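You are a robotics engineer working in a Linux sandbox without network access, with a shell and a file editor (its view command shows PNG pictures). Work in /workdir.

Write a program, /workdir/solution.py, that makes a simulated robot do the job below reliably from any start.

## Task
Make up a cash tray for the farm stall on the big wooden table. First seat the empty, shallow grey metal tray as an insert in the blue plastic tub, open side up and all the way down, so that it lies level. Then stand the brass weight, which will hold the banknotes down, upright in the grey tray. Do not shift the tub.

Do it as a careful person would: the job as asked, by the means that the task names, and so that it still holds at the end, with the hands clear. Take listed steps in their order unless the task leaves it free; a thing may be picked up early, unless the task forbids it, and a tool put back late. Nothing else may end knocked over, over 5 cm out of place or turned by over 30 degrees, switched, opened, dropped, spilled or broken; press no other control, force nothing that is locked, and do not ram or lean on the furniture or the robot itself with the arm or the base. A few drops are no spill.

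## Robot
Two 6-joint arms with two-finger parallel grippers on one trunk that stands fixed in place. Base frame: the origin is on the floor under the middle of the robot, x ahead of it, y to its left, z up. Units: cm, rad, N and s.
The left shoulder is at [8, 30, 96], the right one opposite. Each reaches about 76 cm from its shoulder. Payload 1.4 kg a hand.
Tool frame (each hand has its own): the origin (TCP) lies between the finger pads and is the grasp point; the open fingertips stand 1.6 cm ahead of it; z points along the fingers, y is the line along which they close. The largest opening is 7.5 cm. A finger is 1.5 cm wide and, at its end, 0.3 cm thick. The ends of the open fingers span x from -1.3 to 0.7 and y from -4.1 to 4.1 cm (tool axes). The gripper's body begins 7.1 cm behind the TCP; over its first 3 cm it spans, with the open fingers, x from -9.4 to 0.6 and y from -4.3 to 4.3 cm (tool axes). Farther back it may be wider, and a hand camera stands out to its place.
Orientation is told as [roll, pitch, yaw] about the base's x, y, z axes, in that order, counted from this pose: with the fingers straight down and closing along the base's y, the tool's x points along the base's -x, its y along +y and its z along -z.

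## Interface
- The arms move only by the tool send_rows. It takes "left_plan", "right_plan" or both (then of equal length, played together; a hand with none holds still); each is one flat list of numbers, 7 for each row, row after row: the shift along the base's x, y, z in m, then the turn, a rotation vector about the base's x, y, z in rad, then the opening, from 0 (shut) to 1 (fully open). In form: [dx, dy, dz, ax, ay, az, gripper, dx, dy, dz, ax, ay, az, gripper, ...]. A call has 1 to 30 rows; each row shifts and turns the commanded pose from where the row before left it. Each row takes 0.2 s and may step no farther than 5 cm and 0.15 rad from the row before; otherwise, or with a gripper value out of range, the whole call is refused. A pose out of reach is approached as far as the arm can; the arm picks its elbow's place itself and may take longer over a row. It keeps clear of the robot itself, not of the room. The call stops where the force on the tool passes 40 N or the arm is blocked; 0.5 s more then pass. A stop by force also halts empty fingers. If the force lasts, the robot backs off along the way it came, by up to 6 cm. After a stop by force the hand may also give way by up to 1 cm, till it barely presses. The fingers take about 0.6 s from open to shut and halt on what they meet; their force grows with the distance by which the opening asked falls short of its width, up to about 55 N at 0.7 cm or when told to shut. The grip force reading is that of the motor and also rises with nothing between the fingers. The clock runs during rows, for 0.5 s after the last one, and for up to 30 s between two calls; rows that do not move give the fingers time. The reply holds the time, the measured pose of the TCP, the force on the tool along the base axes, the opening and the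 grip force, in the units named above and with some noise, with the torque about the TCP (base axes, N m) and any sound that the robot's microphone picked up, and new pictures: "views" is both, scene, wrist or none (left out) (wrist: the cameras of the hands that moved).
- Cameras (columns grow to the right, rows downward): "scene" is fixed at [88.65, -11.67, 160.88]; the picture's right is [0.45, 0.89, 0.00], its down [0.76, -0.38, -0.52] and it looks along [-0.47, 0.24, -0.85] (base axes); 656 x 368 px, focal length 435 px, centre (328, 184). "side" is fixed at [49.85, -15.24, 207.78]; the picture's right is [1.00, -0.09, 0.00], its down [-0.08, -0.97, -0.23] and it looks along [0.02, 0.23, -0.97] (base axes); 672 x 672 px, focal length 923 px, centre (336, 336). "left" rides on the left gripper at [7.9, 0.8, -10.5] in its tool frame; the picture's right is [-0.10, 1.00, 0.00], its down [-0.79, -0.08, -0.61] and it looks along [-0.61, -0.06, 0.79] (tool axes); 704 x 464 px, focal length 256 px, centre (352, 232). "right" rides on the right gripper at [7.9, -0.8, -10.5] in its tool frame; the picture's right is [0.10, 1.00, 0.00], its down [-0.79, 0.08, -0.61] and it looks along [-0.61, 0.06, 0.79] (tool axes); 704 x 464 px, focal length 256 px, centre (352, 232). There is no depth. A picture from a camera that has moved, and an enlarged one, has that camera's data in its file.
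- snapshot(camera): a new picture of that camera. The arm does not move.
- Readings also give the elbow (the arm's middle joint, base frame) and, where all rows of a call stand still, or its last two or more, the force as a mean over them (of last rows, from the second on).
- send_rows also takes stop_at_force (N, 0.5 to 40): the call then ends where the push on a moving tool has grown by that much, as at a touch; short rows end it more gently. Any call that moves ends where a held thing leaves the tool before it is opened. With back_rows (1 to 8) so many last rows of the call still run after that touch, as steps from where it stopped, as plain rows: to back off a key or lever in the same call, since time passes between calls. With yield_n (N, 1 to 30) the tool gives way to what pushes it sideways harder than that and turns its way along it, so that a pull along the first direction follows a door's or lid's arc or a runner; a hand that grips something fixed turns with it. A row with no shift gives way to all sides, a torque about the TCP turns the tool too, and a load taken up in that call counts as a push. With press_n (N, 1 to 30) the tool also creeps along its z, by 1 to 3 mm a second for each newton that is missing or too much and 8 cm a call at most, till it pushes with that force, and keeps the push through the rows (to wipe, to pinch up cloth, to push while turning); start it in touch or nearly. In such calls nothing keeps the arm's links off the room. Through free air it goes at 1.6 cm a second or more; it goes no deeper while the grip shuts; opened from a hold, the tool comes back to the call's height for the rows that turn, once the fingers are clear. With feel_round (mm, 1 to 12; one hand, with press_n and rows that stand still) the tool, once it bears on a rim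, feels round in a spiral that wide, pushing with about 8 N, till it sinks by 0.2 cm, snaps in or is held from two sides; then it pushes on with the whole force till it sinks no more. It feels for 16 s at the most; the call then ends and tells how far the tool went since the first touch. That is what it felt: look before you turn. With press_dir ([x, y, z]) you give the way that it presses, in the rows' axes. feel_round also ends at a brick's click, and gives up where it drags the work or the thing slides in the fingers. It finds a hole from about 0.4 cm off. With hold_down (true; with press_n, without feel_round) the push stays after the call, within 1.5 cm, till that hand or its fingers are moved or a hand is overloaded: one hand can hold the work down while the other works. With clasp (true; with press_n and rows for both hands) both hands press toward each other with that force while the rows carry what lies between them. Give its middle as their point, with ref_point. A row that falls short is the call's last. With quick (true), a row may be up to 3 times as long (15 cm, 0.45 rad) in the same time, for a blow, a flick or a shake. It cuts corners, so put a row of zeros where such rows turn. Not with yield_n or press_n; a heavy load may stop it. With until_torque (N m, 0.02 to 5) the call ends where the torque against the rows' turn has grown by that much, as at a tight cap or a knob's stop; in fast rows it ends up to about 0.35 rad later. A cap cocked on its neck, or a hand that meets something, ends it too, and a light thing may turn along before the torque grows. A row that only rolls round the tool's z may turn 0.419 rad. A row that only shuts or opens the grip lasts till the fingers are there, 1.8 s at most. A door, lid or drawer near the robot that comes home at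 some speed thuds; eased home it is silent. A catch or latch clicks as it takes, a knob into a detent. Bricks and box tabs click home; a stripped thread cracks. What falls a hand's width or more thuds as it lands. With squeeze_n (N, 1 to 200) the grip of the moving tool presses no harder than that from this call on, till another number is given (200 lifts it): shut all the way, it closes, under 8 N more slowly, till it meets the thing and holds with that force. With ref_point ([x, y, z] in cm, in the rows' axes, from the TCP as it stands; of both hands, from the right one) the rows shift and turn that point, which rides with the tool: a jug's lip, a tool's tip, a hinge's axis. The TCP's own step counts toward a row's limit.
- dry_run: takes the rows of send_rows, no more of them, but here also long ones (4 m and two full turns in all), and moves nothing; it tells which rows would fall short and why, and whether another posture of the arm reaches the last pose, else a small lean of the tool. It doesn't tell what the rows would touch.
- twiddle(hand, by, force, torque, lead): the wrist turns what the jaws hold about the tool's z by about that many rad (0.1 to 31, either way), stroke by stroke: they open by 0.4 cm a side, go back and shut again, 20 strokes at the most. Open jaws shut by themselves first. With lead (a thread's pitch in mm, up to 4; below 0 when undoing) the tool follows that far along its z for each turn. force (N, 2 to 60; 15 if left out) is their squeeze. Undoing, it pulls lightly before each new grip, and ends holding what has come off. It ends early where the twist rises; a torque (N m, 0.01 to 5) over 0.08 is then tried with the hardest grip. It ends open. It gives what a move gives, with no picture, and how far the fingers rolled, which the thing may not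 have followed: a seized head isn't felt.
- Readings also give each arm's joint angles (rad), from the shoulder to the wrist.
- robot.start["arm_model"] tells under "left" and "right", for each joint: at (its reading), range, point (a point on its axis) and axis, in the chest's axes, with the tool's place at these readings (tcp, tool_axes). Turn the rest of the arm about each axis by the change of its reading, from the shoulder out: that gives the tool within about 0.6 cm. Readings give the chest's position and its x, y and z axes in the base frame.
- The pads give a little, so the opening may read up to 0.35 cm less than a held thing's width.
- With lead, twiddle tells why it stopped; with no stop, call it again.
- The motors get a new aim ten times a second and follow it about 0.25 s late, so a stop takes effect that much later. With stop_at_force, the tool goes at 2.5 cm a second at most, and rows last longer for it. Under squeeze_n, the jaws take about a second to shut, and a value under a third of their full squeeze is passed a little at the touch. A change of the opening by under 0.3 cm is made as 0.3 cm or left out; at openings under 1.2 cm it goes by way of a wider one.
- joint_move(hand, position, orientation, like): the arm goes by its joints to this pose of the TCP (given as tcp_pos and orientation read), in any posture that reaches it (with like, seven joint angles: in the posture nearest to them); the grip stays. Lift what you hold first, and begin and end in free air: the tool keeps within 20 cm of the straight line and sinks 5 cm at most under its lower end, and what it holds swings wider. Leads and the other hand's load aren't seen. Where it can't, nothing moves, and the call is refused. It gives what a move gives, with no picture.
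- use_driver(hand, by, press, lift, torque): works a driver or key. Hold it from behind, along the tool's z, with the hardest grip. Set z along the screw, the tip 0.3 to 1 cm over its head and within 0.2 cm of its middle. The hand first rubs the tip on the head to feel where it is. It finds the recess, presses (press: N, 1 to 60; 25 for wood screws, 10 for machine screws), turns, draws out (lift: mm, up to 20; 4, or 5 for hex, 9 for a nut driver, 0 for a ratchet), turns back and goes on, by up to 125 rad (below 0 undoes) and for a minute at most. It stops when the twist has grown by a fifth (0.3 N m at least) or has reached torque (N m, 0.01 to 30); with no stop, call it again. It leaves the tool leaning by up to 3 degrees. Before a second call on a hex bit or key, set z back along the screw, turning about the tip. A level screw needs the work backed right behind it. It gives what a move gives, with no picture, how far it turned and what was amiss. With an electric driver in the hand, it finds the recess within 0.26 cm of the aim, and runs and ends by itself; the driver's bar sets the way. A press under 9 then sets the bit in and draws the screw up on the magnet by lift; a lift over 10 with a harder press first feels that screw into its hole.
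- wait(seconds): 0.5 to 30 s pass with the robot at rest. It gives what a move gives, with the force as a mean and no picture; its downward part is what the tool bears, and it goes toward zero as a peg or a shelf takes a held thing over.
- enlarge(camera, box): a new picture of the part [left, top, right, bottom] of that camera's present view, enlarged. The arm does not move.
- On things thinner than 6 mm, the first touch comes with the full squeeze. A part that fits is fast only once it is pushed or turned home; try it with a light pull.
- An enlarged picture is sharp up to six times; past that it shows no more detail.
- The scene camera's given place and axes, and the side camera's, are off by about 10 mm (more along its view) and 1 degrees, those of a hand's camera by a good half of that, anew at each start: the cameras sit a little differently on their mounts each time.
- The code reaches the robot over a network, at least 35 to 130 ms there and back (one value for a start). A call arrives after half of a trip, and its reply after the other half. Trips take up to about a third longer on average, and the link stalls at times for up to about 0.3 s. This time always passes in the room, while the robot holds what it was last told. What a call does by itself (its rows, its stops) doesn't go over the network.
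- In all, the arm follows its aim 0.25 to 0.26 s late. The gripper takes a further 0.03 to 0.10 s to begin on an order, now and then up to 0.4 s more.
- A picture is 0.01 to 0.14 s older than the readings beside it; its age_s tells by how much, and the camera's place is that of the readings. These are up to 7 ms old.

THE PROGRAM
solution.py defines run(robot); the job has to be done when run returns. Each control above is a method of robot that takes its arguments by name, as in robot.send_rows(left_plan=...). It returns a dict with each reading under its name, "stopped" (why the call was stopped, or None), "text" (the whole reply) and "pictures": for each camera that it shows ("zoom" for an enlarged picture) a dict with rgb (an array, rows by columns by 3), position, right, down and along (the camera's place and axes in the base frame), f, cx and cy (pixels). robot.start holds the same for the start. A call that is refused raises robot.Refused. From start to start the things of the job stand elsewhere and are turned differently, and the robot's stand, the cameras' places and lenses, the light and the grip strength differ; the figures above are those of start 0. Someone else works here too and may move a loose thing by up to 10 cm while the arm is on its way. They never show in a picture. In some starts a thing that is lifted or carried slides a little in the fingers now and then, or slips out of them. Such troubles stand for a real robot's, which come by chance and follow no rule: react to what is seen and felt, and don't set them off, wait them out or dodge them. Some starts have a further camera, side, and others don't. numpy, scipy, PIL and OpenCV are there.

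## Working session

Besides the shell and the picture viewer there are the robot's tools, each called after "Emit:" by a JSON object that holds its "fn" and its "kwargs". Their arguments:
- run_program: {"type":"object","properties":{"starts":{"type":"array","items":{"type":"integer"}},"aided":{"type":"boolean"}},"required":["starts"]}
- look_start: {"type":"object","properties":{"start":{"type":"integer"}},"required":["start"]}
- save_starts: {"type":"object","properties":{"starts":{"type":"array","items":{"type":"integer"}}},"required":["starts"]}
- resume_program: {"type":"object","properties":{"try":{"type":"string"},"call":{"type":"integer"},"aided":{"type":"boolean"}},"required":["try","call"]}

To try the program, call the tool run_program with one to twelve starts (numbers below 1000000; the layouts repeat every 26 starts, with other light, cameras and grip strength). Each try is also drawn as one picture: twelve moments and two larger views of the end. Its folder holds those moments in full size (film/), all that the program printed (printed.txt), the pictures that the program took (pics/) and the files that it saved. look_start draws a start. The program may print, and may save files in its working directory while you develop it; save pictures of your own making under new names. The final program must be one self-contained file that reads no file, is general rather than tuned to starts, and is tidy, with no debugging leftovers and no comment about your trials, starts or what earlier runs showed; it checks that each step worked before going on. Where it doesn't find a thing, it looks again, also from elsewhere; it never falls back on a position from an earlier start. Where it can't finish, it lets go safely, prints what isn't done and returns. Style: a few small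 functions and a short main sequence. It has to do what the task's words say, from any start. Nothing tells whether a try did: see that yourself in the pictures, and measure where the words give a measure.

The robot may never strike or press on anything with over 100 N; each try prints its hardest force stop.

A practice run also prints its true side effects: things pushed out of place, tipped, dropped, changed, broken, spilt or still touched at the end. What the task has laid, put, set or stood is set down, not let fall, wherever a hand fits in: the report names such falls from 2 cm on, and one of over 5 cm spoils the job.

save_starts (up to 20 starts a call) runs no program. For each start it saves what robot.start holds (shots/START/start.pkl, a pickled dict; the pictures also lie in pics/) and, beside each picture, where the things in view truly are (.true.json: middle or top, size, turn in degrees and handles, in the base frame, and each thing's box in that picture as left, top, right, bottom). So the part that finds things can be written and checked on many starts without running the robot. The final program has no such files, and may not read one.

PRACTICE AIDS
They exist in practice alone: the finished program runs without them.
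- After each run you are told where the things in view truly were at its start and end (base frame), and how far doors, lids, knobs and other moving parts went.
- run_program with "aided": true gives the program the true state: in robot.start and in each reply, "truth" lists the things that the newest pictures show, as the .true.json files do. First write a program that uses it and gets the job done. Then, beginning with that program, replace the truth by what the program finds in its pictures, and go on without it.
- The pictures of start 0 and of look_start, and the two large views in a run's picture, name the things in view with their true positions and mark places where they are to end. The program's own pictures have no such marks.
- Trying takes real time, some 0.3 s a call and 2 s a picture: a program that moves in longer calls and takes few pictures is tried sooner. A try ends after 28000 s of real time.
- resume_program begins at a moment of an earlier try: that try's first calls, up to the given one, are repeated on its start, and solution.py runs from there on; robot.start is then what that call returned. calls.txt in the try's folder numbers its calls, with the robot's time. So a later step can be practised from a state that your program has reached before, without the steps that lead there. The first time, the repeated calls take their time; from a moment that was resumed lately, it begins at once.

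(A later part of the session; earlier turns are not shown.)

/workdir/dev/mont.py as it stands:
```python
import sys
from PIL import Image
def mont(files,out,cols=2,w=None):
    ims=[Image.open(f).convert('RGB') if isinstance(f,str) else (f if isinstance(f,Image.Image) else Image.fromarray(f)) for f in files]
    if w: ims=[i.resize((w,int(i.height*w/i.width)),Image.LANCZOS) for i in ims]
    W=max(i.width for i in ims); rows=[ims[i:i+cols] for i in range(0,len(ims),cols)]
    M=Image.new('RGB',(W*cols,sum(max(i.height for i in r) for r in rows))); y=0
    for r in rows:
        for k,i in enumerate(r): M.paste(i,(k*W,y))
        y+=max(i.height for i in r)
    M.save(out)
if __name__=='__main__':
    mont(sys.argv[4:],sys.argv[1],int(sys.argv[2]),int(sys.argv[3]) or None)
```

```bash
cd /workdir; for s in 157 158 140; do echo "== $s"; grep -E "FIND|CAL|SURVEY|PLAN|PRINT|EXAM|END|STOP" runs/026_start$s/out.txt | cut -c1-180; done
```

```text
== 157
FIND call 5 tub [54.32 9.16 80.00] yaw 48.6 tilt 0.0 | err [-2.38 1.36 0.00] yaw -2.4 T tilt None
 SURVEY left 24.0 mount [-0.66 -0.24 0.53][-0.1 0.0 0.0] hand [-1.63 1.97 0.53][-0.0 2.2 -2.8] tub:0.70=0.70
 SURVEY right -24.0 mount [-1.02 -0.27 0.41][0.1 -0.0 -0.0] hand [-3.56 1.58 -0.07][-0.9 1.6 -2.9] tub:0.83=0.83
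 SURVEY left 6.0 mount [-0.66 -0.23 0.51][-0.1 0.0 0.1] hand [-2.34 2.08 0.45][0.7 2.4 -2.3] tub:0.76=0.76
 SURVEY right -6.0 mount [-0.99 -0.27 0.33][0.1 -0.0 -0.0] hand [-3.21 1.01 -0.19][-1.7 0.7 -3.3] tub:0.86=0.86
 SURVEY left 42.0 mount [-0.64 -0.22 0.52][-0.0 0.0 0.0] hand [-1.73 1.84 0.69][-0.9 2.5 -2.1] tub:0.70=0.70
FIND call 39 tray [57.93 43.39 80.00] yaw 82.4 tilt 0.0 | err [-1.87 1.39 0.00] yaw -1.6 T tilt 0
 SURVEY left 24.0 mount [-0.65 -0.23 0.50][-0.1 0.1 0.1] hand [-2.28 1.81 0.46][-0.1 1.8 -1.3] tub:0.62=0.62 tray:0.67=0.67
FIND call 46 weight [79.35 28.12 80.00] yaw -0.0 tilt 0.0 | err [31.25 40.02 -0.05] yaw -50.0 T tilt 0
CAL tub:0.72/0.00/0.71=0.73 tray:0.00/0.74/0.69=0.75 weight:0.00/0.39/0.38=0.41
PLAN tray call 49 left tcp [-7.3 0.0 2.2] r=50.9 yaw,lean,tilt=[-12 25 -0] m=6.5 -> rest [0.7 0.0 0.4] tip 0 cpu 0.1
PLAN tray call 78 left tcp [-7.3 -0.1 2.4] r=51.1 yaw,lean,tilt=[-12 25 1] m=3.4 -> rest [0.7 0.0 0.4] tip 0 cpu 0.1 r=51.3 yaw,lean,tilt=[-8 25 2] m=5.5
PRINT the tray is in the tub
PRINT no grasp brings the weight to its place; looking again
FIND call 110 tub [54.15 7.53 80.00] yaw 50.6 tilt 0.0 | err [-2.75 -0.07 0.00] yaw -1.4 T tilt None
FIND call 110 tray [54.59 7.77 80.40] yaw 51.4 tilt 0.0 | err [-2.91 -0.13 0.00] yaw -0.6 T tilt 0
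FIND call 110 weight [45.52 -11.33 80.00] yaw 0.0 tilt 0.0 | err [-2.58 0.57 -0.05] yaw -50.0 T tilt 0
EXAMINE call 111 weight [45.22 -11.63 80.00] yaw -0.2 tilt 0.0 | err [-2.88 0.27 -0.05] yaw -50.2 T tilt 0 axis [0.00 0.00 1.00] cpu 0.4
PLAN weight call 111 left tcp [0.0 0.0 2.4] r=57.2 yaw,lean,tilt=[-1 40 0] m=5.2 -> rest [0.0 0.0 0.3] tip 0 cpu 0.2
PLAN weight call 145 left tcp [-0.0 0.0 2.3] r=57.2 yaw,lean,tilt=[-2 40 0] m=2.9 -> rest [-0.0 0.0 0.3] tip 0 cpu 0.1 r=53.3 yaw,lean,tilt=[-9 40 0] m=8.2
PRINT the weight is in the tray
END clock 192.0 calls 173
== 158
FIND call 3 tub [58.86 1.85 80.00] yaw 120.2 tilt 0.0 | err [-0.74 1.85 0.00] yaw 0.2 T tilt None
FIND call 3 tray [67.00 30.48 80.00] yaw 162.4 tilt 0.0 | err [-0.60 1.78 0.00] yaw -0.6 T tilt 0
FIND call 3 weight [48.85 -15.43 80.00] yaw 0.1 tilt 0.0 | err [1.25 3.37 -0.05] yaw 72.1 T tilt 0
CAL tub:0.84/0.74/0.87=0.85 tray:0.77/0.62/0.00=0.66 weight:0.72/0.00/0.76=0.77
 SURVEY left 24.0 mount [-1.05 0.26 1.31][-0.1 0.1 -0.0] hand [0.21 1.80 0.07][2.0 3.5 1.6] tub:0.72=0.72 tray:0.68=0.68 weight:0.00=0.00
 SURVEY right -24.0 mount [-0.09 -0.93 0.43][0.2 0.1 0.1] hand [-0.18 1.77 0.69][0.3 -1.1 -0.2] tub:0.74=0.74 tray:0.63=0.63 weight:0.75=0.75
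PLAN tray call 18 left tcp [7.3 0.0 2.1] r=54.8 yaw,lean,tilt=[70 45 0] m=2.8 -> rest [-0.7 0.0 0.4] tip 0 cpu 0.1
PLAN tray call 47 left tcp [7.3 -0.0 2.0] r=55.2 yaw,lean,tilt=[70 46 -3] m=0.4 -> rest [-0.7 0.0 0.4] tip 0 cpu 0.1 r=55.3 yaw,lean,tilt=[54 45 -1] m=5.1
PRINT the tray does not come in line with its place; looking again
FIND call 98 tub [59.15 1.44 80.00] yaw 120.1 tilt 0.0 | err [0.05 1.64 0.00] yaw 0.1 T tilt None
FIND call 98 tray [68.10 29.40 80.00] yaw 161.5 tilt 0.0 | err [0.20 1.60 0.00] yaw -0.5 T tilt 0
FIND call 98 weight [49.17 -15.83 80.00] yaw 0.1 tilt 0.0 | err [1.57 2.97 -0.05] yaw 72.1 T tilt 0
EXAMINE call 99 tray [69.23 29.74 80.00] yaw 162.0 tilt 0.0 | err [1.33 1.94 0.00] yaw -0.0 T tilt 0 axis [0.00 0.00 1.00] cpu 0.5
PLAN tray call 99 left tcp [0.0 5.3 2.1] r=61.8 yaw,lean,tilt=[-13 45 0] m=4.6 -> rest [22.1 -6.9 0.0] tip 0 cpu 7.3
PLAN tray call 129 left tcp [0.0 5.2 2.2] r=60.9 yaw,lean,tilt=[-13 45 0] m=5.2 -> rest [22.1 -6.9 0.0] tip 0 cpu 2.9 r=44.3 yaw,lean,tilt=[-49 44 -1] m=17.1
PLAN tray call 155 left tcp [7.3 0.0 2.1] r=44.9 yaw,lean,tilt=[30 45 0] m=20.3 -> rest [-0.7 0.0 0.4] tip 0 cpu 6.5
PLAN tray call 187 left tcp [7.3 -0.2 2.0] r=45.0 yaw,lean,tilt=[30 45 -1] m=18.5 -> rest [-0.7 -0.0 0.4] tip 0 cpu 0.1 r=55.1 yaw,lean,tilt=[54 42 -1] m=5.8
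PRINT the tray is in the tub
PLAN weight call 222 right tcp [0.0 0.0 2.4] r=43.9 yaw,lean,tilt=[67 45 -0] m=12.6 -> rest [0.0 0.0 0.3] tip 0 cpu 0.2
PLAN weight call 252 right tcp [0.0 0.2 2.3] r=43.9 yaw,lean,tilt=[68 45 0] m=9.6 -> rest [0.0 0.0 0.3] tip 0 cpu 0.1 r=62.2 yaw,lean,tilt=[-5 45 -0] m=5.2
PRINT the weight is in the tray
END clock 308.7 calls 277
== 140
FIND call 6 tub [60.77 7.72 80.00] yaw 22.2 tilt 0.0 | err [2.87 0.92 0.00] yaw -1.8 T tilt None
FIND call 6 tray [61.58 32.19 80.00] yaw 51.6 tilt 0.0 | err [3.08 2.19 0.00] yaw -0.4 T tilt 0
FIND call 6 weight [55.63 -7.73 80.00] yaw -0.0 tilt 0.0 | err [2.63 0.67 -0.05] yaw 8.0 T tilt 0
CAL tub:0.80/0.89/0.72=0.80 tray:0.59/0.68/0.00=0.66 weight:0.73/0.00/0.75=0.79
 SURVEY left 24.0 mount [0.15 -0.43 0.26][-0.0 0.1 0.0] hand [0.89 -0.31 -0.36][0.2 5.9 2.7] tub:0.65=0.65 tray:0.60=0.60 weight:0.41=0.41
 SURVEY right -24.0 mount [0.47 -0.24 -0.08][0.0 0.1 0.0] hand [0.80 -0.18 0.59][-0.2 -2.9 -1.0] tub:0.81=0.81 tray:0.63=0.63 weight:0.74=0.74
PLAN tray call 21 left tcp [-7.3 0.0 2.2] r=50.1 yaw,lean,tilt=[-32 25 0] m=10.5 -> rest [0.7 0.0 0.4] tip 0 cpu 0.1
PLAN tray call 48 left tcp [-7.3 -0.0 2.5] r=50.4 yaw,lean,tilt=[-32 25 -0] m=8.2 -> rest [0.7 0.0 0.4] tip 0 cpu 0.1 r=54.2 yaw,lean,tilt=[-39 22 1] m=6.3
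   STOPPED stopped in row 7 (left hand): the held thing left the tool; the commanded pose is now the measured one
PRINT the tray slipped out of the fingers; looking again
FIND call 55 tub [59.95 3.03 80.00] yaw 20.9 tilt 0.0 | err [1.55 -0.37 0.00] yaw -2.1 T tilt None
FIND call 55 tray [58.24 19.51 80.00] yaw 29.9 tilt 0.0 | err [1.54 -0.59 0.00] yaw -0.1 T tilt 0
FIND call 55 weight [54.63 -8.63 80.00] yaw -0.1 tilt 0.0 | err [1.63 -0.23 -0.05] yaw 7.9 T tilt 0
EXAMINE call 56 tray [58.27 19.26 80.00] yaw 29.0 tilt 0.0 | err [1.57 -0.84 0.00] yaw -1.0 T tilt 0 axis [0.00 0.00 1.00] cpu 0.6
PLAN tray call 56 left tcp [-7.3 0.0 2.2] r=48.0 yaw,lean,tilt=[-44 25 0] m=12.8 -> rest [0.7 0.0 0.4] tip 0 cpu 0.1
PLAN tray call 81 left tcp [-7.3 -0.1 2.3] r=48.5 yaw,lean,tilt=[-45 25 1] m=9.2 -> rest [0.7 0.0 0.4] tip 0 cpu 0.1 r=56.2 yaw,lean,tilt=[-37 24 0] m=4.4
PLAN tub call 114 left by [-0.45 3.38 -0.00][0.0 -0.0 0.9] tcp [-9.8 0.0 4.9] r=54.3 yaw,lean,tilt=[-34 25 12] m=7.5
FIND call 139 tub [59.40 5.96 80.00] yaw 21.2 tilt 0.0 | err [1.70 -0.24 0.00] yaw -1.8 T tilt None
FIND call 139 tray [60.79 6.79 80.40] yaw 21.4 tilt 0.0 | err [1.89 0.29 0.00] yaw -0.6 T tilt 0
FIND call 139 weight [54.58 -8.72 80.00] yaw -0.1 tilt 0.0 | err [1.58 -0.32 -0.05] yaw 7.9 T tilt 0
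PRINT the tray is in the tub
PLAN weight call 139 right tcp [0.0 0.0 2.4] r=53.0 yaw,lean,tilt=[36 50 0] m=12.3 -> rest [-3.0 0.0 0.3] tip 0 cpu 0.2
   STOPPED stopped in row 4 (right hand): the held thing left the tool; the commanded pose is now the measured one
PRINT the weight slipped out of the fingers; looking again
FIND call 168 tub [59.43 5.96 80.00] yaw 21.1 tilt 0.0 | err [1.73 -0.24 0.00] yaw -1.9 T tilt None
FIND call 168 tray [60.79 6.79 80.40] yaw 21.6 tilt 0.0 | err [1.89 0.29 0.00] yaw -0.4 T tilt 0
FIND call 168 weight [54.26 -8.99 80.00] yaw -0.1 tilt 0.0 | err [1.56 -0.39 -0.05] yaw 8.9 T tilt 0
EXAMINE call 169 weight [54.24 -8.77 80.00] yaw -1.1 tilt 0.0 | err [1.54 -0.17 -0.05] yaw 7.9 T tilt 0 axis [0.00 0.00 1.00] cpu 0.4
PLAN weight call 169 right tcp [0.0 0.0 2.4] r=52.7 yaw,lean,tilt=[35 50 0] m=13.0 -> rest [-1.5 -0.0 0.3] tip 0 cpu 0.2
PLAN weight call 200 right tcp [0.1 0.1 2.4] r=52.8 yaw,lean,tilt=[35 50 0] m=11.0 -> rest [-1.5 0.0 0.3] tip 0 cpu 0.1 r=64.1 yaw,lean,tilt=[-12 50 -0] m=4.8
PRINT the weight is in the tray
END clock 245.7 calls 230
```

```bash
cd /workdir; grep -B42 -m1 "does not come in line" runs/026_start158/out.txt | cut -c1-180
```

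```text
      tray [67.96 30.02 83.21] yaw 162.1 tilt 0.9 | err [0.07 1.41 0.01] yaw -0.9 T tilt 1
      grasp [-0.00 -0.05 -0.06][0.1 0.7 0.1]
   move left z=90.0 calls 3 err [0.55 0.00 1.58][-0.4 -2.3 -0.0] lead [0.44 0.16 0.86][0.1 -2.3 0.6] m 0.5
 LOOK 4 call 47 t=50.3 cpu 0.8 left tray:0.64/0.62=0.64 hand+[-0.25 -0.02 0.14][0.6 -0.2 -0.1] w=0.25
      tray [68.18 30.14 90.03] yaw 162.2 tilt 2.6 | err [0.23 1.34 0.23] yaw -0.8 T tilt 2
      grasp [-0.01 -0.04 -0.07][0.4 0.8 0.2]
PLAN tray call 47 left tcp [7.3 -0.0 2.0] r=55.2 yaw,lean,tilt=[70 46 -3] m=0.4 -> rest [-0.7 0.0 0.4] tip 0 cpu 0.1 r=55.3 yaw,lean,tilt=[54 45 -1] m=5.1
   move left z=90.0 calls 3 err [-0.04 -0.08 -0.06][0.1 0.0 -0.0] lead [0.58 -0.56 2.08][-1.9 -2.7 0.1] m 3.0
 LOOK 5 call 52 t=56.2 cpu 1.6 left tub:0.77/0.77=0.79 tray:0.76/0.37=0.62 weight:0.75/0.00=0.75 hand+[0.67 1.46 -0.88][3.0 0.3 0.7] w=0.2
      tub [59.74 1.70 80.00] yaw 119.6 tilt 0.0 | err [0.14 1.70 0.00] yaw -0.4 T tilt None
      tray [61.16 2.79 87.34] yaw 120.4 tilt 4.8 | err [0.70 2.03 0.74] yaw -0.6 T tilt 4
      grasp [-0.00 0.12 -0.47][3.9 -1.1 -0.1]
   move left z=89.6 calls 3 err [-0.01 -0.07 -0.03][-0.3 -0.0 0.0] lead [0.33 -0.43 0.27][-0.6 -1.1 0.2] m 2.0
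 LOOK 6 call 57 t=60.9 cpu 1.7 left tub:0.78/0.68=0.77 tray:0.77/0.40=0.62 weight:0.76/0.00=0.76 hand+[-0.08 0.04 0.12][-0.0 0.1 0.0] w=0.2
      tub [59.73 1.69 80.00] yaw 119.5 tilt 0.0 | err [0.13 1.69 0.00] yaw -0.5 T tilt None
      tray [59.95 1.05 88.04] yaw 119.5 tilt 1.4 | err [0.68 2.06 0.64] yaw -0.5 T tilt 1
      grasp [-0.00 0.11 -0.44][2.8 -0.6 0.0]
   move left z=87.7 calls 3 err [0.10 -0.09 0.26][0.1 -0.5 -0.0] lead [0.65 -0.49 1.93][-1.8 -2.7 0.4] m 2.9
 LOOK 7 call 62 t=65.8 cpu 1.9 left tub:0.76/0.65=0.75 tray:0.75/0.40=0.62 weight:0.76/0.00=0.76 hand+[0.09 0.10 0.02][0.0 0.1 -0.0] w=0.2
      tub [59.65 1.66 80.00] yaw 119.9 tilt 0.0 | err [0.15 1.66 0.00] yaw -0.1 T tilt None
      tray [60.30 1.10 86.35] yaw 119.4 tilt 0.5 | err [0.79 2.19 0.75] yaw -0.6 T tilt 1
      grasp [0.01 0.14 -0.43][2.8 -0.4 0.0]
   move left z=85.1 calls 3 err [-0.02 0.04 0.22][-0.3 -0.1 0.3] lead [0.64 -0.73 1.05][-1.6 -2.3 0.0] m 3.9
 LOOK 8 call 67 t=70.9 cpu 1.7 left tub:0.83/0.61=0.76 tray:0.68/0.58=0.66 weight:0.76/0.00=0.76 hand+[-0.17 -0.05 0.51][-1.8 0.9 -0.0] w=0.2
      tub [59.70 1.75 80.00] yaw 120.1 tilt 0.0 | err [0.20 1.75 -0.00] yaw 0.1 T tilt None
      tray [59.69 0.96 84.22] yaw 120.0 tilt 5.0 | err [0.46 2.01 1.12] yaw -1.0 T tilt 1
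      grasp [0.00 0.14 -0.33][-0.4 0.3 0.2]
   move left z=85.2 calls 3 err [-0.16 -0.01 -0.26][0.3 0.2 -0.4] lead [0.76 -0.54 2.18][-1.6 -3.3 0.6] m 4.8
 LOOK 9 call 72 t=75.7 cpu 1.9 left tub:0.83/0.57=0.74 tray:0.78/0.53=0.73 weight:0.75/0.00=0.75 hand+[0.22 0.18 -0.34][0.9 -0.9 0.6] w=0.2
      tub [59.71 1.75 80.00] yaw 119.9 tilt 0.0 | err [0.21 1.75 -0.00] yaw -0.1 T tilt None
      tray [60.37 1.48 82.86] yaw 120.5 tilt 4.9 | err [0.80 2.23 0.86] yaw -0.5 T tilt 5
      grasp [0.00 0.25 -0.33][3.3 0.1 -0.0]
   move left z=85.2 calls 3 err [-0.01 -0.05 -0.04][-0.5 0.0 0.1] lead [0.57 -0.10 0.24][-0.8 -1.0 0.5] m 3.8
 LOOK 10 call 77 t=80.8 cpu 1.5 left tub:0.83/0.69=0.79 tray:0.61/0.58=0.61 weight:0.76/0.00=0.76 hand+[-0.44 -0.27 0.51][-1.7 1.4 -0.3] w=0.2
      tub [59.40 1.57 80.00] yaw 119.5 tilt 0.0 | err [0.30 1.77 -0.00] yaw -0.5 T tilt None
      tray [59.49 0.70 84.18] yaw 119.7 tilt 5.1 | err [0.55 2.07 1.27] yaw -0.3 T tilt 1
      grasp [-0.00 0.24 -0.37][0.8 -0.1 0.1]
   move left z=85.2 calls 3 err [-0.15 0.03 -0.72][0.7 0.4 -0.3] lead [0.81 -0.53 2.20][-1.8 -3.2 0.9] m 4.5
 LOOK 11 call 82 t=85.3 cpu 1.4 left tub:0.84/0.78=0.83 tray:0.39/0.68=0.50 weight:0.76/0.00=0.76 hand+[-0.00 0.12 -0.06][-0.0 0.3 0.2] w=0.2
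      tub [59.36 1.53 80.00] yaw 119.7 tilt 0.0 | err [0.26 1.73 -0.00] yaw -0.3 T tilt None
      tray [59.29 1.00 82.47] yaw 118.9 tilt 6.1 | err [0.10 1.73 1.16] yaw -1.1 T tilt 5
      grasp [-0.02 0.19 -0.30][-4.9 0.4 0.5]
PRINT the tray does not come in line with its place; looking again
```

```bash
cd /workdir; python3 dev/mont.py m.png 2 950 runs/026_start158/look04.jpg runs/026_start158/look05.jpg runs/026_start158/look07.jpg runs/026_start158/look08.jpg runs/026_start158/look10.jpg runs/026_start158/look11.jpg
```

```text
(no output)
```

View /workdir/m.png

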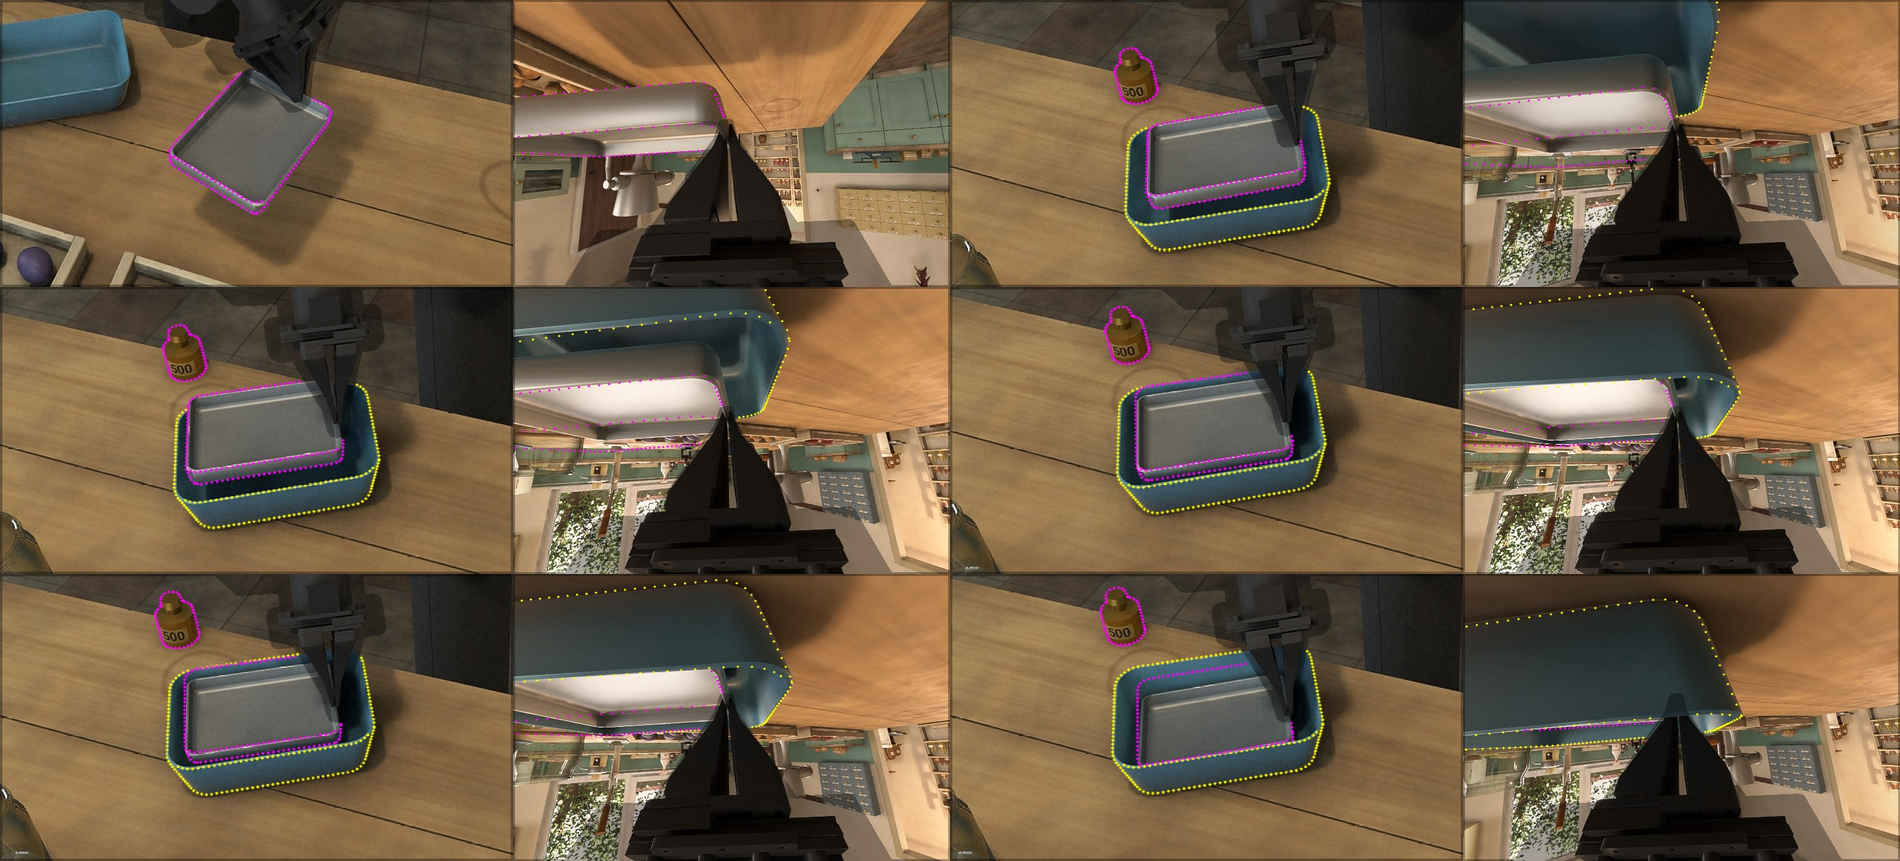

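```bash
cd /workdir; cp dev/core.py dev/core_026.py; cp dev/core.py solution.py; python3 -m py_compile solution.py; md5sum solution.py; wc -l solution.py; tail -16 solution.py
```

```text
5aee34b8264e75cfb00edeb810ddc92e  solution.py
1105 solution.py

def run(robot):
    world, to_do = World(robot), dict(GOES_IN)
    try:
        world.take_stock()
        world.calibrate()
        for arm in world.arms:
            world.acquaint(arm)
        for name in GOES_IN:
            bring(world, name)
            restore_tub(world)
            bring(world, name)  # in case sliding the tub has upset it
            print(f"the {name} is in the {to_do.pop(name)}")
    except (Trouble, robot.Refused) as trouble:
        print(f"{trouble}; not done:", ", ".join(f"the {name} in the {holder}" for name, holder in to_do.items()))
    clear_hands(world)
```

Emit:
{"fn": "run_program", "kwargs": {"starts": [13,14,15,16,17,18,19,20,21,22,23,24]}}

```text
start 13: the program ran to its end; ended at 176 s after 165 calls; force stops 0; side effects: none; picture: runs/027_start13/film.png
truly, at the start (base frame, cm): nut catch tray middle [57.4, 26.3, 81.0], turned 172.0 degrees; blue tray top [61.0, 1.1, 80.4], turned -31.0 degrees; 500 gram weight middle [56.4, -27.2, 83.0], turned -99.0 degrees; plastic tub middle [61.0, 1.1, 82.7], turned -31.0 degrees
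truly, at the end (base frame, cm): nut catch tray middle [62.4, 0.6, 81.4], turned 60.0 degrees; blue tray top [61.2, 1.1, 80.4], turned -30.0 degrees; 500 gram weight middle [61.2, 1.2, 83.8], turned -105.0 degrees
the tray is in the tub
the weight is in the tray

start 14: the program ran to its end; ended at 189 s after 192 calls; force stops 0; side effects: none; picture: runs/027_start14/film.png
truly, at the start (base frame, cm): nut catch tray middle [55.5, 34.6, 81.0], turned 121.0 degrees; blue tray top [58.8, 10.4, 80.4], turned 84.0 degrees; 500 gram weight middle [62.4, -28.3, 83.0], turned -88.0 degrees; plastic tub middle [58.8, 10.4, 82.7], turned 84.0 degrees
truly, at the end (base frame, cm): nut catch tray middle [59.1, 10.8, 81.4], turned 175.0 degrees; blue tray top [58.9, 10.4, 80.4], turned 85.0 degrees; 500 gram weight middle [59.0, 8.0, 83.8], turned -65.0 degrees
the tray slipped out of the fingers; looking again
the tray is in the tub
the weight is in the tray

start 15: the program ran to its end; ended at 238 s after 230 calls; force stops 0; side effects: none; picture: runs/027_start15/film.png
truly, at the start (base frame, cm): nut catch tray middle [57.0, 21.1, 81.0], turned -134.0 degrees; blue tray top [55.2, -10.5, 80.4], turned -137.0 degrees; 500 gram weight middle [59.4, -35.1, 83.0], turned -166.0 degrees; plastic tub middle [55.2, -10.5, 82.7], turned -137.0 degrees
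truly, at the end (base frame, cm): nut catch tray middle [55.7, -9.9, 81.4], turned 133.0 degrees; blue tray top [55.2, -10.5, 80.4], turned -137.0 degrees; 500 gram weight middle [55.6, -10.2, 83.8], turned -124.0 degrees
the tray is in the tub
the weight is in the tray

start 16: the program ran to its end; ended at 307 s after 322 calls; force stops 0; side effects: none; picture: runs/027_start16/film.png
truly, at the start (base frame, cm): nut catch tray middle [66.6, 41.4, 81.0], turned 102.0 degrees; blue tray top [64.2, -3.2, 80.4], turned 109.0 degrees; 500 gram weight middle [60.9, -28.8, 83.0], turned -13.0 degrees; plastic tub middle [64.2, -3.2, 82.7], turned 109.0 degrees
truly, at the end (base frame, cm): nut catch tray middle [63.6, -2.7, 81.4], turned 19.0 degrees; blue tray top [64.0, -3.3, 80.4], turned 109.0 degrees; 500 gram weight middle [63.8, -2.6, 83.8], turned 11.0 degrees
the tray is not where it was; looking again
the tray is in the tub
the weight is in the tray

start 17: the program ran to its end; ended at 349 s after 365 calls; force stops 0; side effects: none; picture: runs/027_start17/film.png
truly, at the start (base frame, cm): nut catch tray middle [68.6, 41.8, 81.0], turned 169.0 degrees; blue tray top [59.8, 0.2, 80.4], turned -89.0 degrees; 500 gram weight middle [56.1, -33.6, 83.0], turned -79.0 degrees; plastic tub middle [59.8, 0.2, 82.7], turned -89.0 degrees
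truly, at the end (base frame, cm): nut catch tray middle [60.1, -0.3, 81.4], turned -179.0 degrees; blue tray top [59.8, 0.2, 80.4], turned -89.0 degrees; 500 gram weight middle [60.2, -0.2, 83.8], turned -74.0 degrees
the tray is not where it was; looking again
the tray slipped out of the fingers; looking again
the tray slipped out of the fingers; looking again
the tray is in the tub
the weight slipped out of the fingers; looking again
the weight is in the tray

start 18: the program ran to its end; ended at 150 s after 155 calls; force stops 0; side effects: none; picture: runs/027_start18/film.png
truly, at the start (base frame, cm): nut catch tray middle [56.6, 25.7, 81.0], turned -98.0 degrees; blue tray top [57.6, 2.8, 80.4], turned 140.0 degrees; 500 gram weight middle [55.4, -33.7, 83.0], turned -139.0 degrees; plastic tub middle [57.6, 2.8, 82.7], turned 140.0 degrees
truly, at the end (base frame, cm): nut catch tray middle [58.3, 2.1, 81.4], turned -130.0 degrees; blue tray top [57.6, 2.8, 80.4], turned 140.0 degrees; 500 gram weight middle [58.4, 2.2, 83.8], turned -131.0 degrees
the tray is in the tub
the weight is in the tray

start 19: the program ran to its end; ended at 235 s after 242 calls; force stops 0; side effects: none; picture: runs/027_start19/film.png
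truly, at the start (base frame, cm): nut catch tray middle [55.3, 14.6, 81.0], turned 2.0 degrees; blue tray top [56.3, -6.9, 80.4], turned 154.0 degrees; 500 gram weight middle [50.7, -36.0, 83.0], turned -26.0 degrees; plastic tub middle [56.3, -6.9, 82.7], turned 154.0 degrees
truly, at the end (base frame, cm): nut catch tray middle [57.1, -6.9, 81.4], turned 64.0 degrees; blue tray top [56.4, -6.8, 80.4], turned 154.0 degrees; 500 gram weight middle [57.0, -6.9, 83.8], turned 21.0 degrees
the tray is not where it was; looking again
the tray is in the tub
the weight is in the tray

start 20: the program ran to its end; ended at 185 s after 179 calls; force stops 0; side effects: none; picture: runs/027_start20/film.png
truly, at the start (base frame, cm): nut catch tray middle [66.7, 37.6, 81.0], turned 25.0 degrees; blue tray top [56.2, -1.8, 80.4], turned -179.0 degrees; 500 gram weight middle [61.8, -29.5, 83.0], turned -39.0 degrees; plastic tub middle [56.2, -1.8, 82.7], turned -179.0 degrees
truly, at the end (base frame, cm): nut catch tray middle [57.1, -2.0, 81.4], turned -89.0 degrees; blue tray top [56.2, -1.8, 80.4], turned -179.0 degrees; 500 gram weight middle [55.7, -2.0, 83.8], turned -41.0 degrees
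the tray is in the tub
the weight is in the tray

start 21: the program ran to its end; ended at 368 s after 378 calls; force stops 0; side effects: none; picture: runs/027_start21/film.png
truly, at the start (base frame, cm): nut catch tray middle [61.8, 41.7, 81.0], turned -99.0 degrees; blue tray top [58.1, 10.9, 80.4], turned 169.0 degrees; 500 gram weight middle [60.5, -30.3, 83.0], turned -154.0 degrees
truly, at the end (base frame, cm): nut catch tray middle [58.9, 10.6, 81.4], turned -101.0 degrees; blue tray top [58.1, 10.9, 80.4], turned 169.0 degrees; 500 gram weight middle [59.1, 10.5, 83.8], turned -108.0 degrees
the tray slipped out of the fingers; looking again
the tray is in the tub
the weight slipped out of the fingers; looking again
stopped in row 2 (right hand): the arm was blocked; the commanded pose is now the measured one; looking again
the weight slipped out of the fingers; looking again
the weight is in the tray

start 22: the program ran to its end; ended at 238 s after 256 calls; force stops 0; side effects: none; picture: runs/027_start22/film.png
truly, at the start (base frame, cm): nut catch tray middle [63.3, 46.4, 81.0], turned -172.0 degrees; blue tray top [57.7, 23.1, 80.4], turned -96.0 degrees; 500 gram weight middle [60.2, -5.9, 83.0], turned -168.0 degrees; plastic tub middle [57.7, 23.1, 82.7], turned -96.0 degrees; empty jar middle [83.0, -27.0, 85.7], turned 90.0 degrees; sauce bottle middle [82.0, -43.0, 91.1], turned 90.0 degrees
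truly, at the end (base frame, cm): nut catch tray middle [57.7, 23.7, 81.4], turned 174.0 degrees; blue tray top [57.7, 23.1, 80.4], turned -96.0 degrees; 500 gram weight middle [57.8, 23.8, 83.8], turned -142.0 degrees; plastic tub middle [57.7, 23.1, 82.7], turned -96.0 degrees
the tray is not where it was; looking again
the tray slipped out of the fingers; looking again
the tray slipped out of the fingers; looking again
the tray is in the tub
the weight is in the tray

start 23: the program ran to its end; ended at 318 s after 325 calls; force stops 0; side effects: none; picture: runs/027_start23/film.png
truly, at the start (base frame, cm): nut catch tray middle [56.3, 43.5, 81.0], turned 74.0 degrees; blue tray top [56.2, 6.4, 80.4], turned -83.0 degrees; 500 gram weight middle [56.8, -22.2, 83.0], turned -73.0 degrees; plastic tub middle [56.2, 6.4, 82.7], turned -83.0 degrees
truly, at the end (base frame, cm): nut catch tray middle [56.0, 5.6, 81.4], turned 7.0 degrees; blue tray top [55.6, 6.6, 80.4], turned -83.0 degrees; 500 gram weight middle [55.7, 5.4, 83.8], turned -46.0 degrees
the tray is not where it was; looking again
the tray slipped out of the fingers; looking again
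the tray does not come in line with its place; looking again
the tray is in the tub
the weight is in the tray

start 24: the program ran to its end; ended at 156 s after 157 calls; force stops 0; side effects: none; picture: runs/027_start24/film.png
truly, at the start (base frame, cm): nut catch tray middle [60.2, 24.5, 81.0], turned -158.0 degrees; blue tray top [53.5, -3.7, 80.4], turned 94.0 degrees; 500 gram weight middle [51.8, -32.8, 83.0], turned 142.0 degrees; plastic tub middle [53.5, -3.7, 82.7], turned 94.0 degrees
truly, at the end (base frame, cm): nut catch tray middle [53.7, -4.4, 81.4], turned -177.0 degrees; blue tray top [53.5, -3.7, 80.4], turned 94.0 degrees; 500 gram weight middle [53.8, -4.6, 83.8], turned -172.0 degrees
the tray is in the tub
the weight is in the tray
```

Emit:
{"fn": "run_program", "kwargs": {"starts": [25]}}

```text
start 25: the program ran to its end; ended at 172 s after 170 calls; force stops 0; side effects: none; picture: runs/028_start25/film.png
truly, at the start (base frame, cm): nut catch tray middle [69.0, 33.1, 81.0], turned 4.0 degrees; blue tray top [56.6, 6.0, 80.4], turned -128.0 degrees; 500 gram weight middle [72.7, -23.2, 83.0], turned 20.0 degrees; plastic tub middle [56.6, 6.0, 82.7], turned -128.0 degrees
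truly, at the end (base frame, cm): nut catch tray middle [56.3, 5.4, 81.4], turned -38.0 degrees; blue tray top [56.6, 6.0, 80.4], turned -128.0 degrees; 500 gram weight middle [56.3, 5.4, 83.8], turned 60.0 degrees
the tray is in the tub
the weight is in the tray
```

```bash
cd /workdir; ls runs/027_start13/film; python3 - <<'E'
import cv2,numpy as np,glob
ims=[]
for d in sorted(glob.glob('runs/027_start*'))+glob.glob('runs/028_start25'):
    im=cv2.imread(d+'/film.png'); im=im[600:1000,0:640].copy()
    cv2.putText(im,d[-7:],(8,50),0,0.9,(0,255,255),2); ims.append(im)
while len(ims)%3: ims.append(ims[0]*0)
cv2.imwrite('m.png',np.vstack([np.hstack(ims[i:i+3]) for i in range(0,len(ims),3)]))
E
```

```text
00_0s.png
01_10s.png
02_33s.png
03_43s.png
04_55s.png
05_75s.png
06_85s.png
07_108s.png
08_121s.png
09_136s.png
10_161s.png
11_176s.png
```

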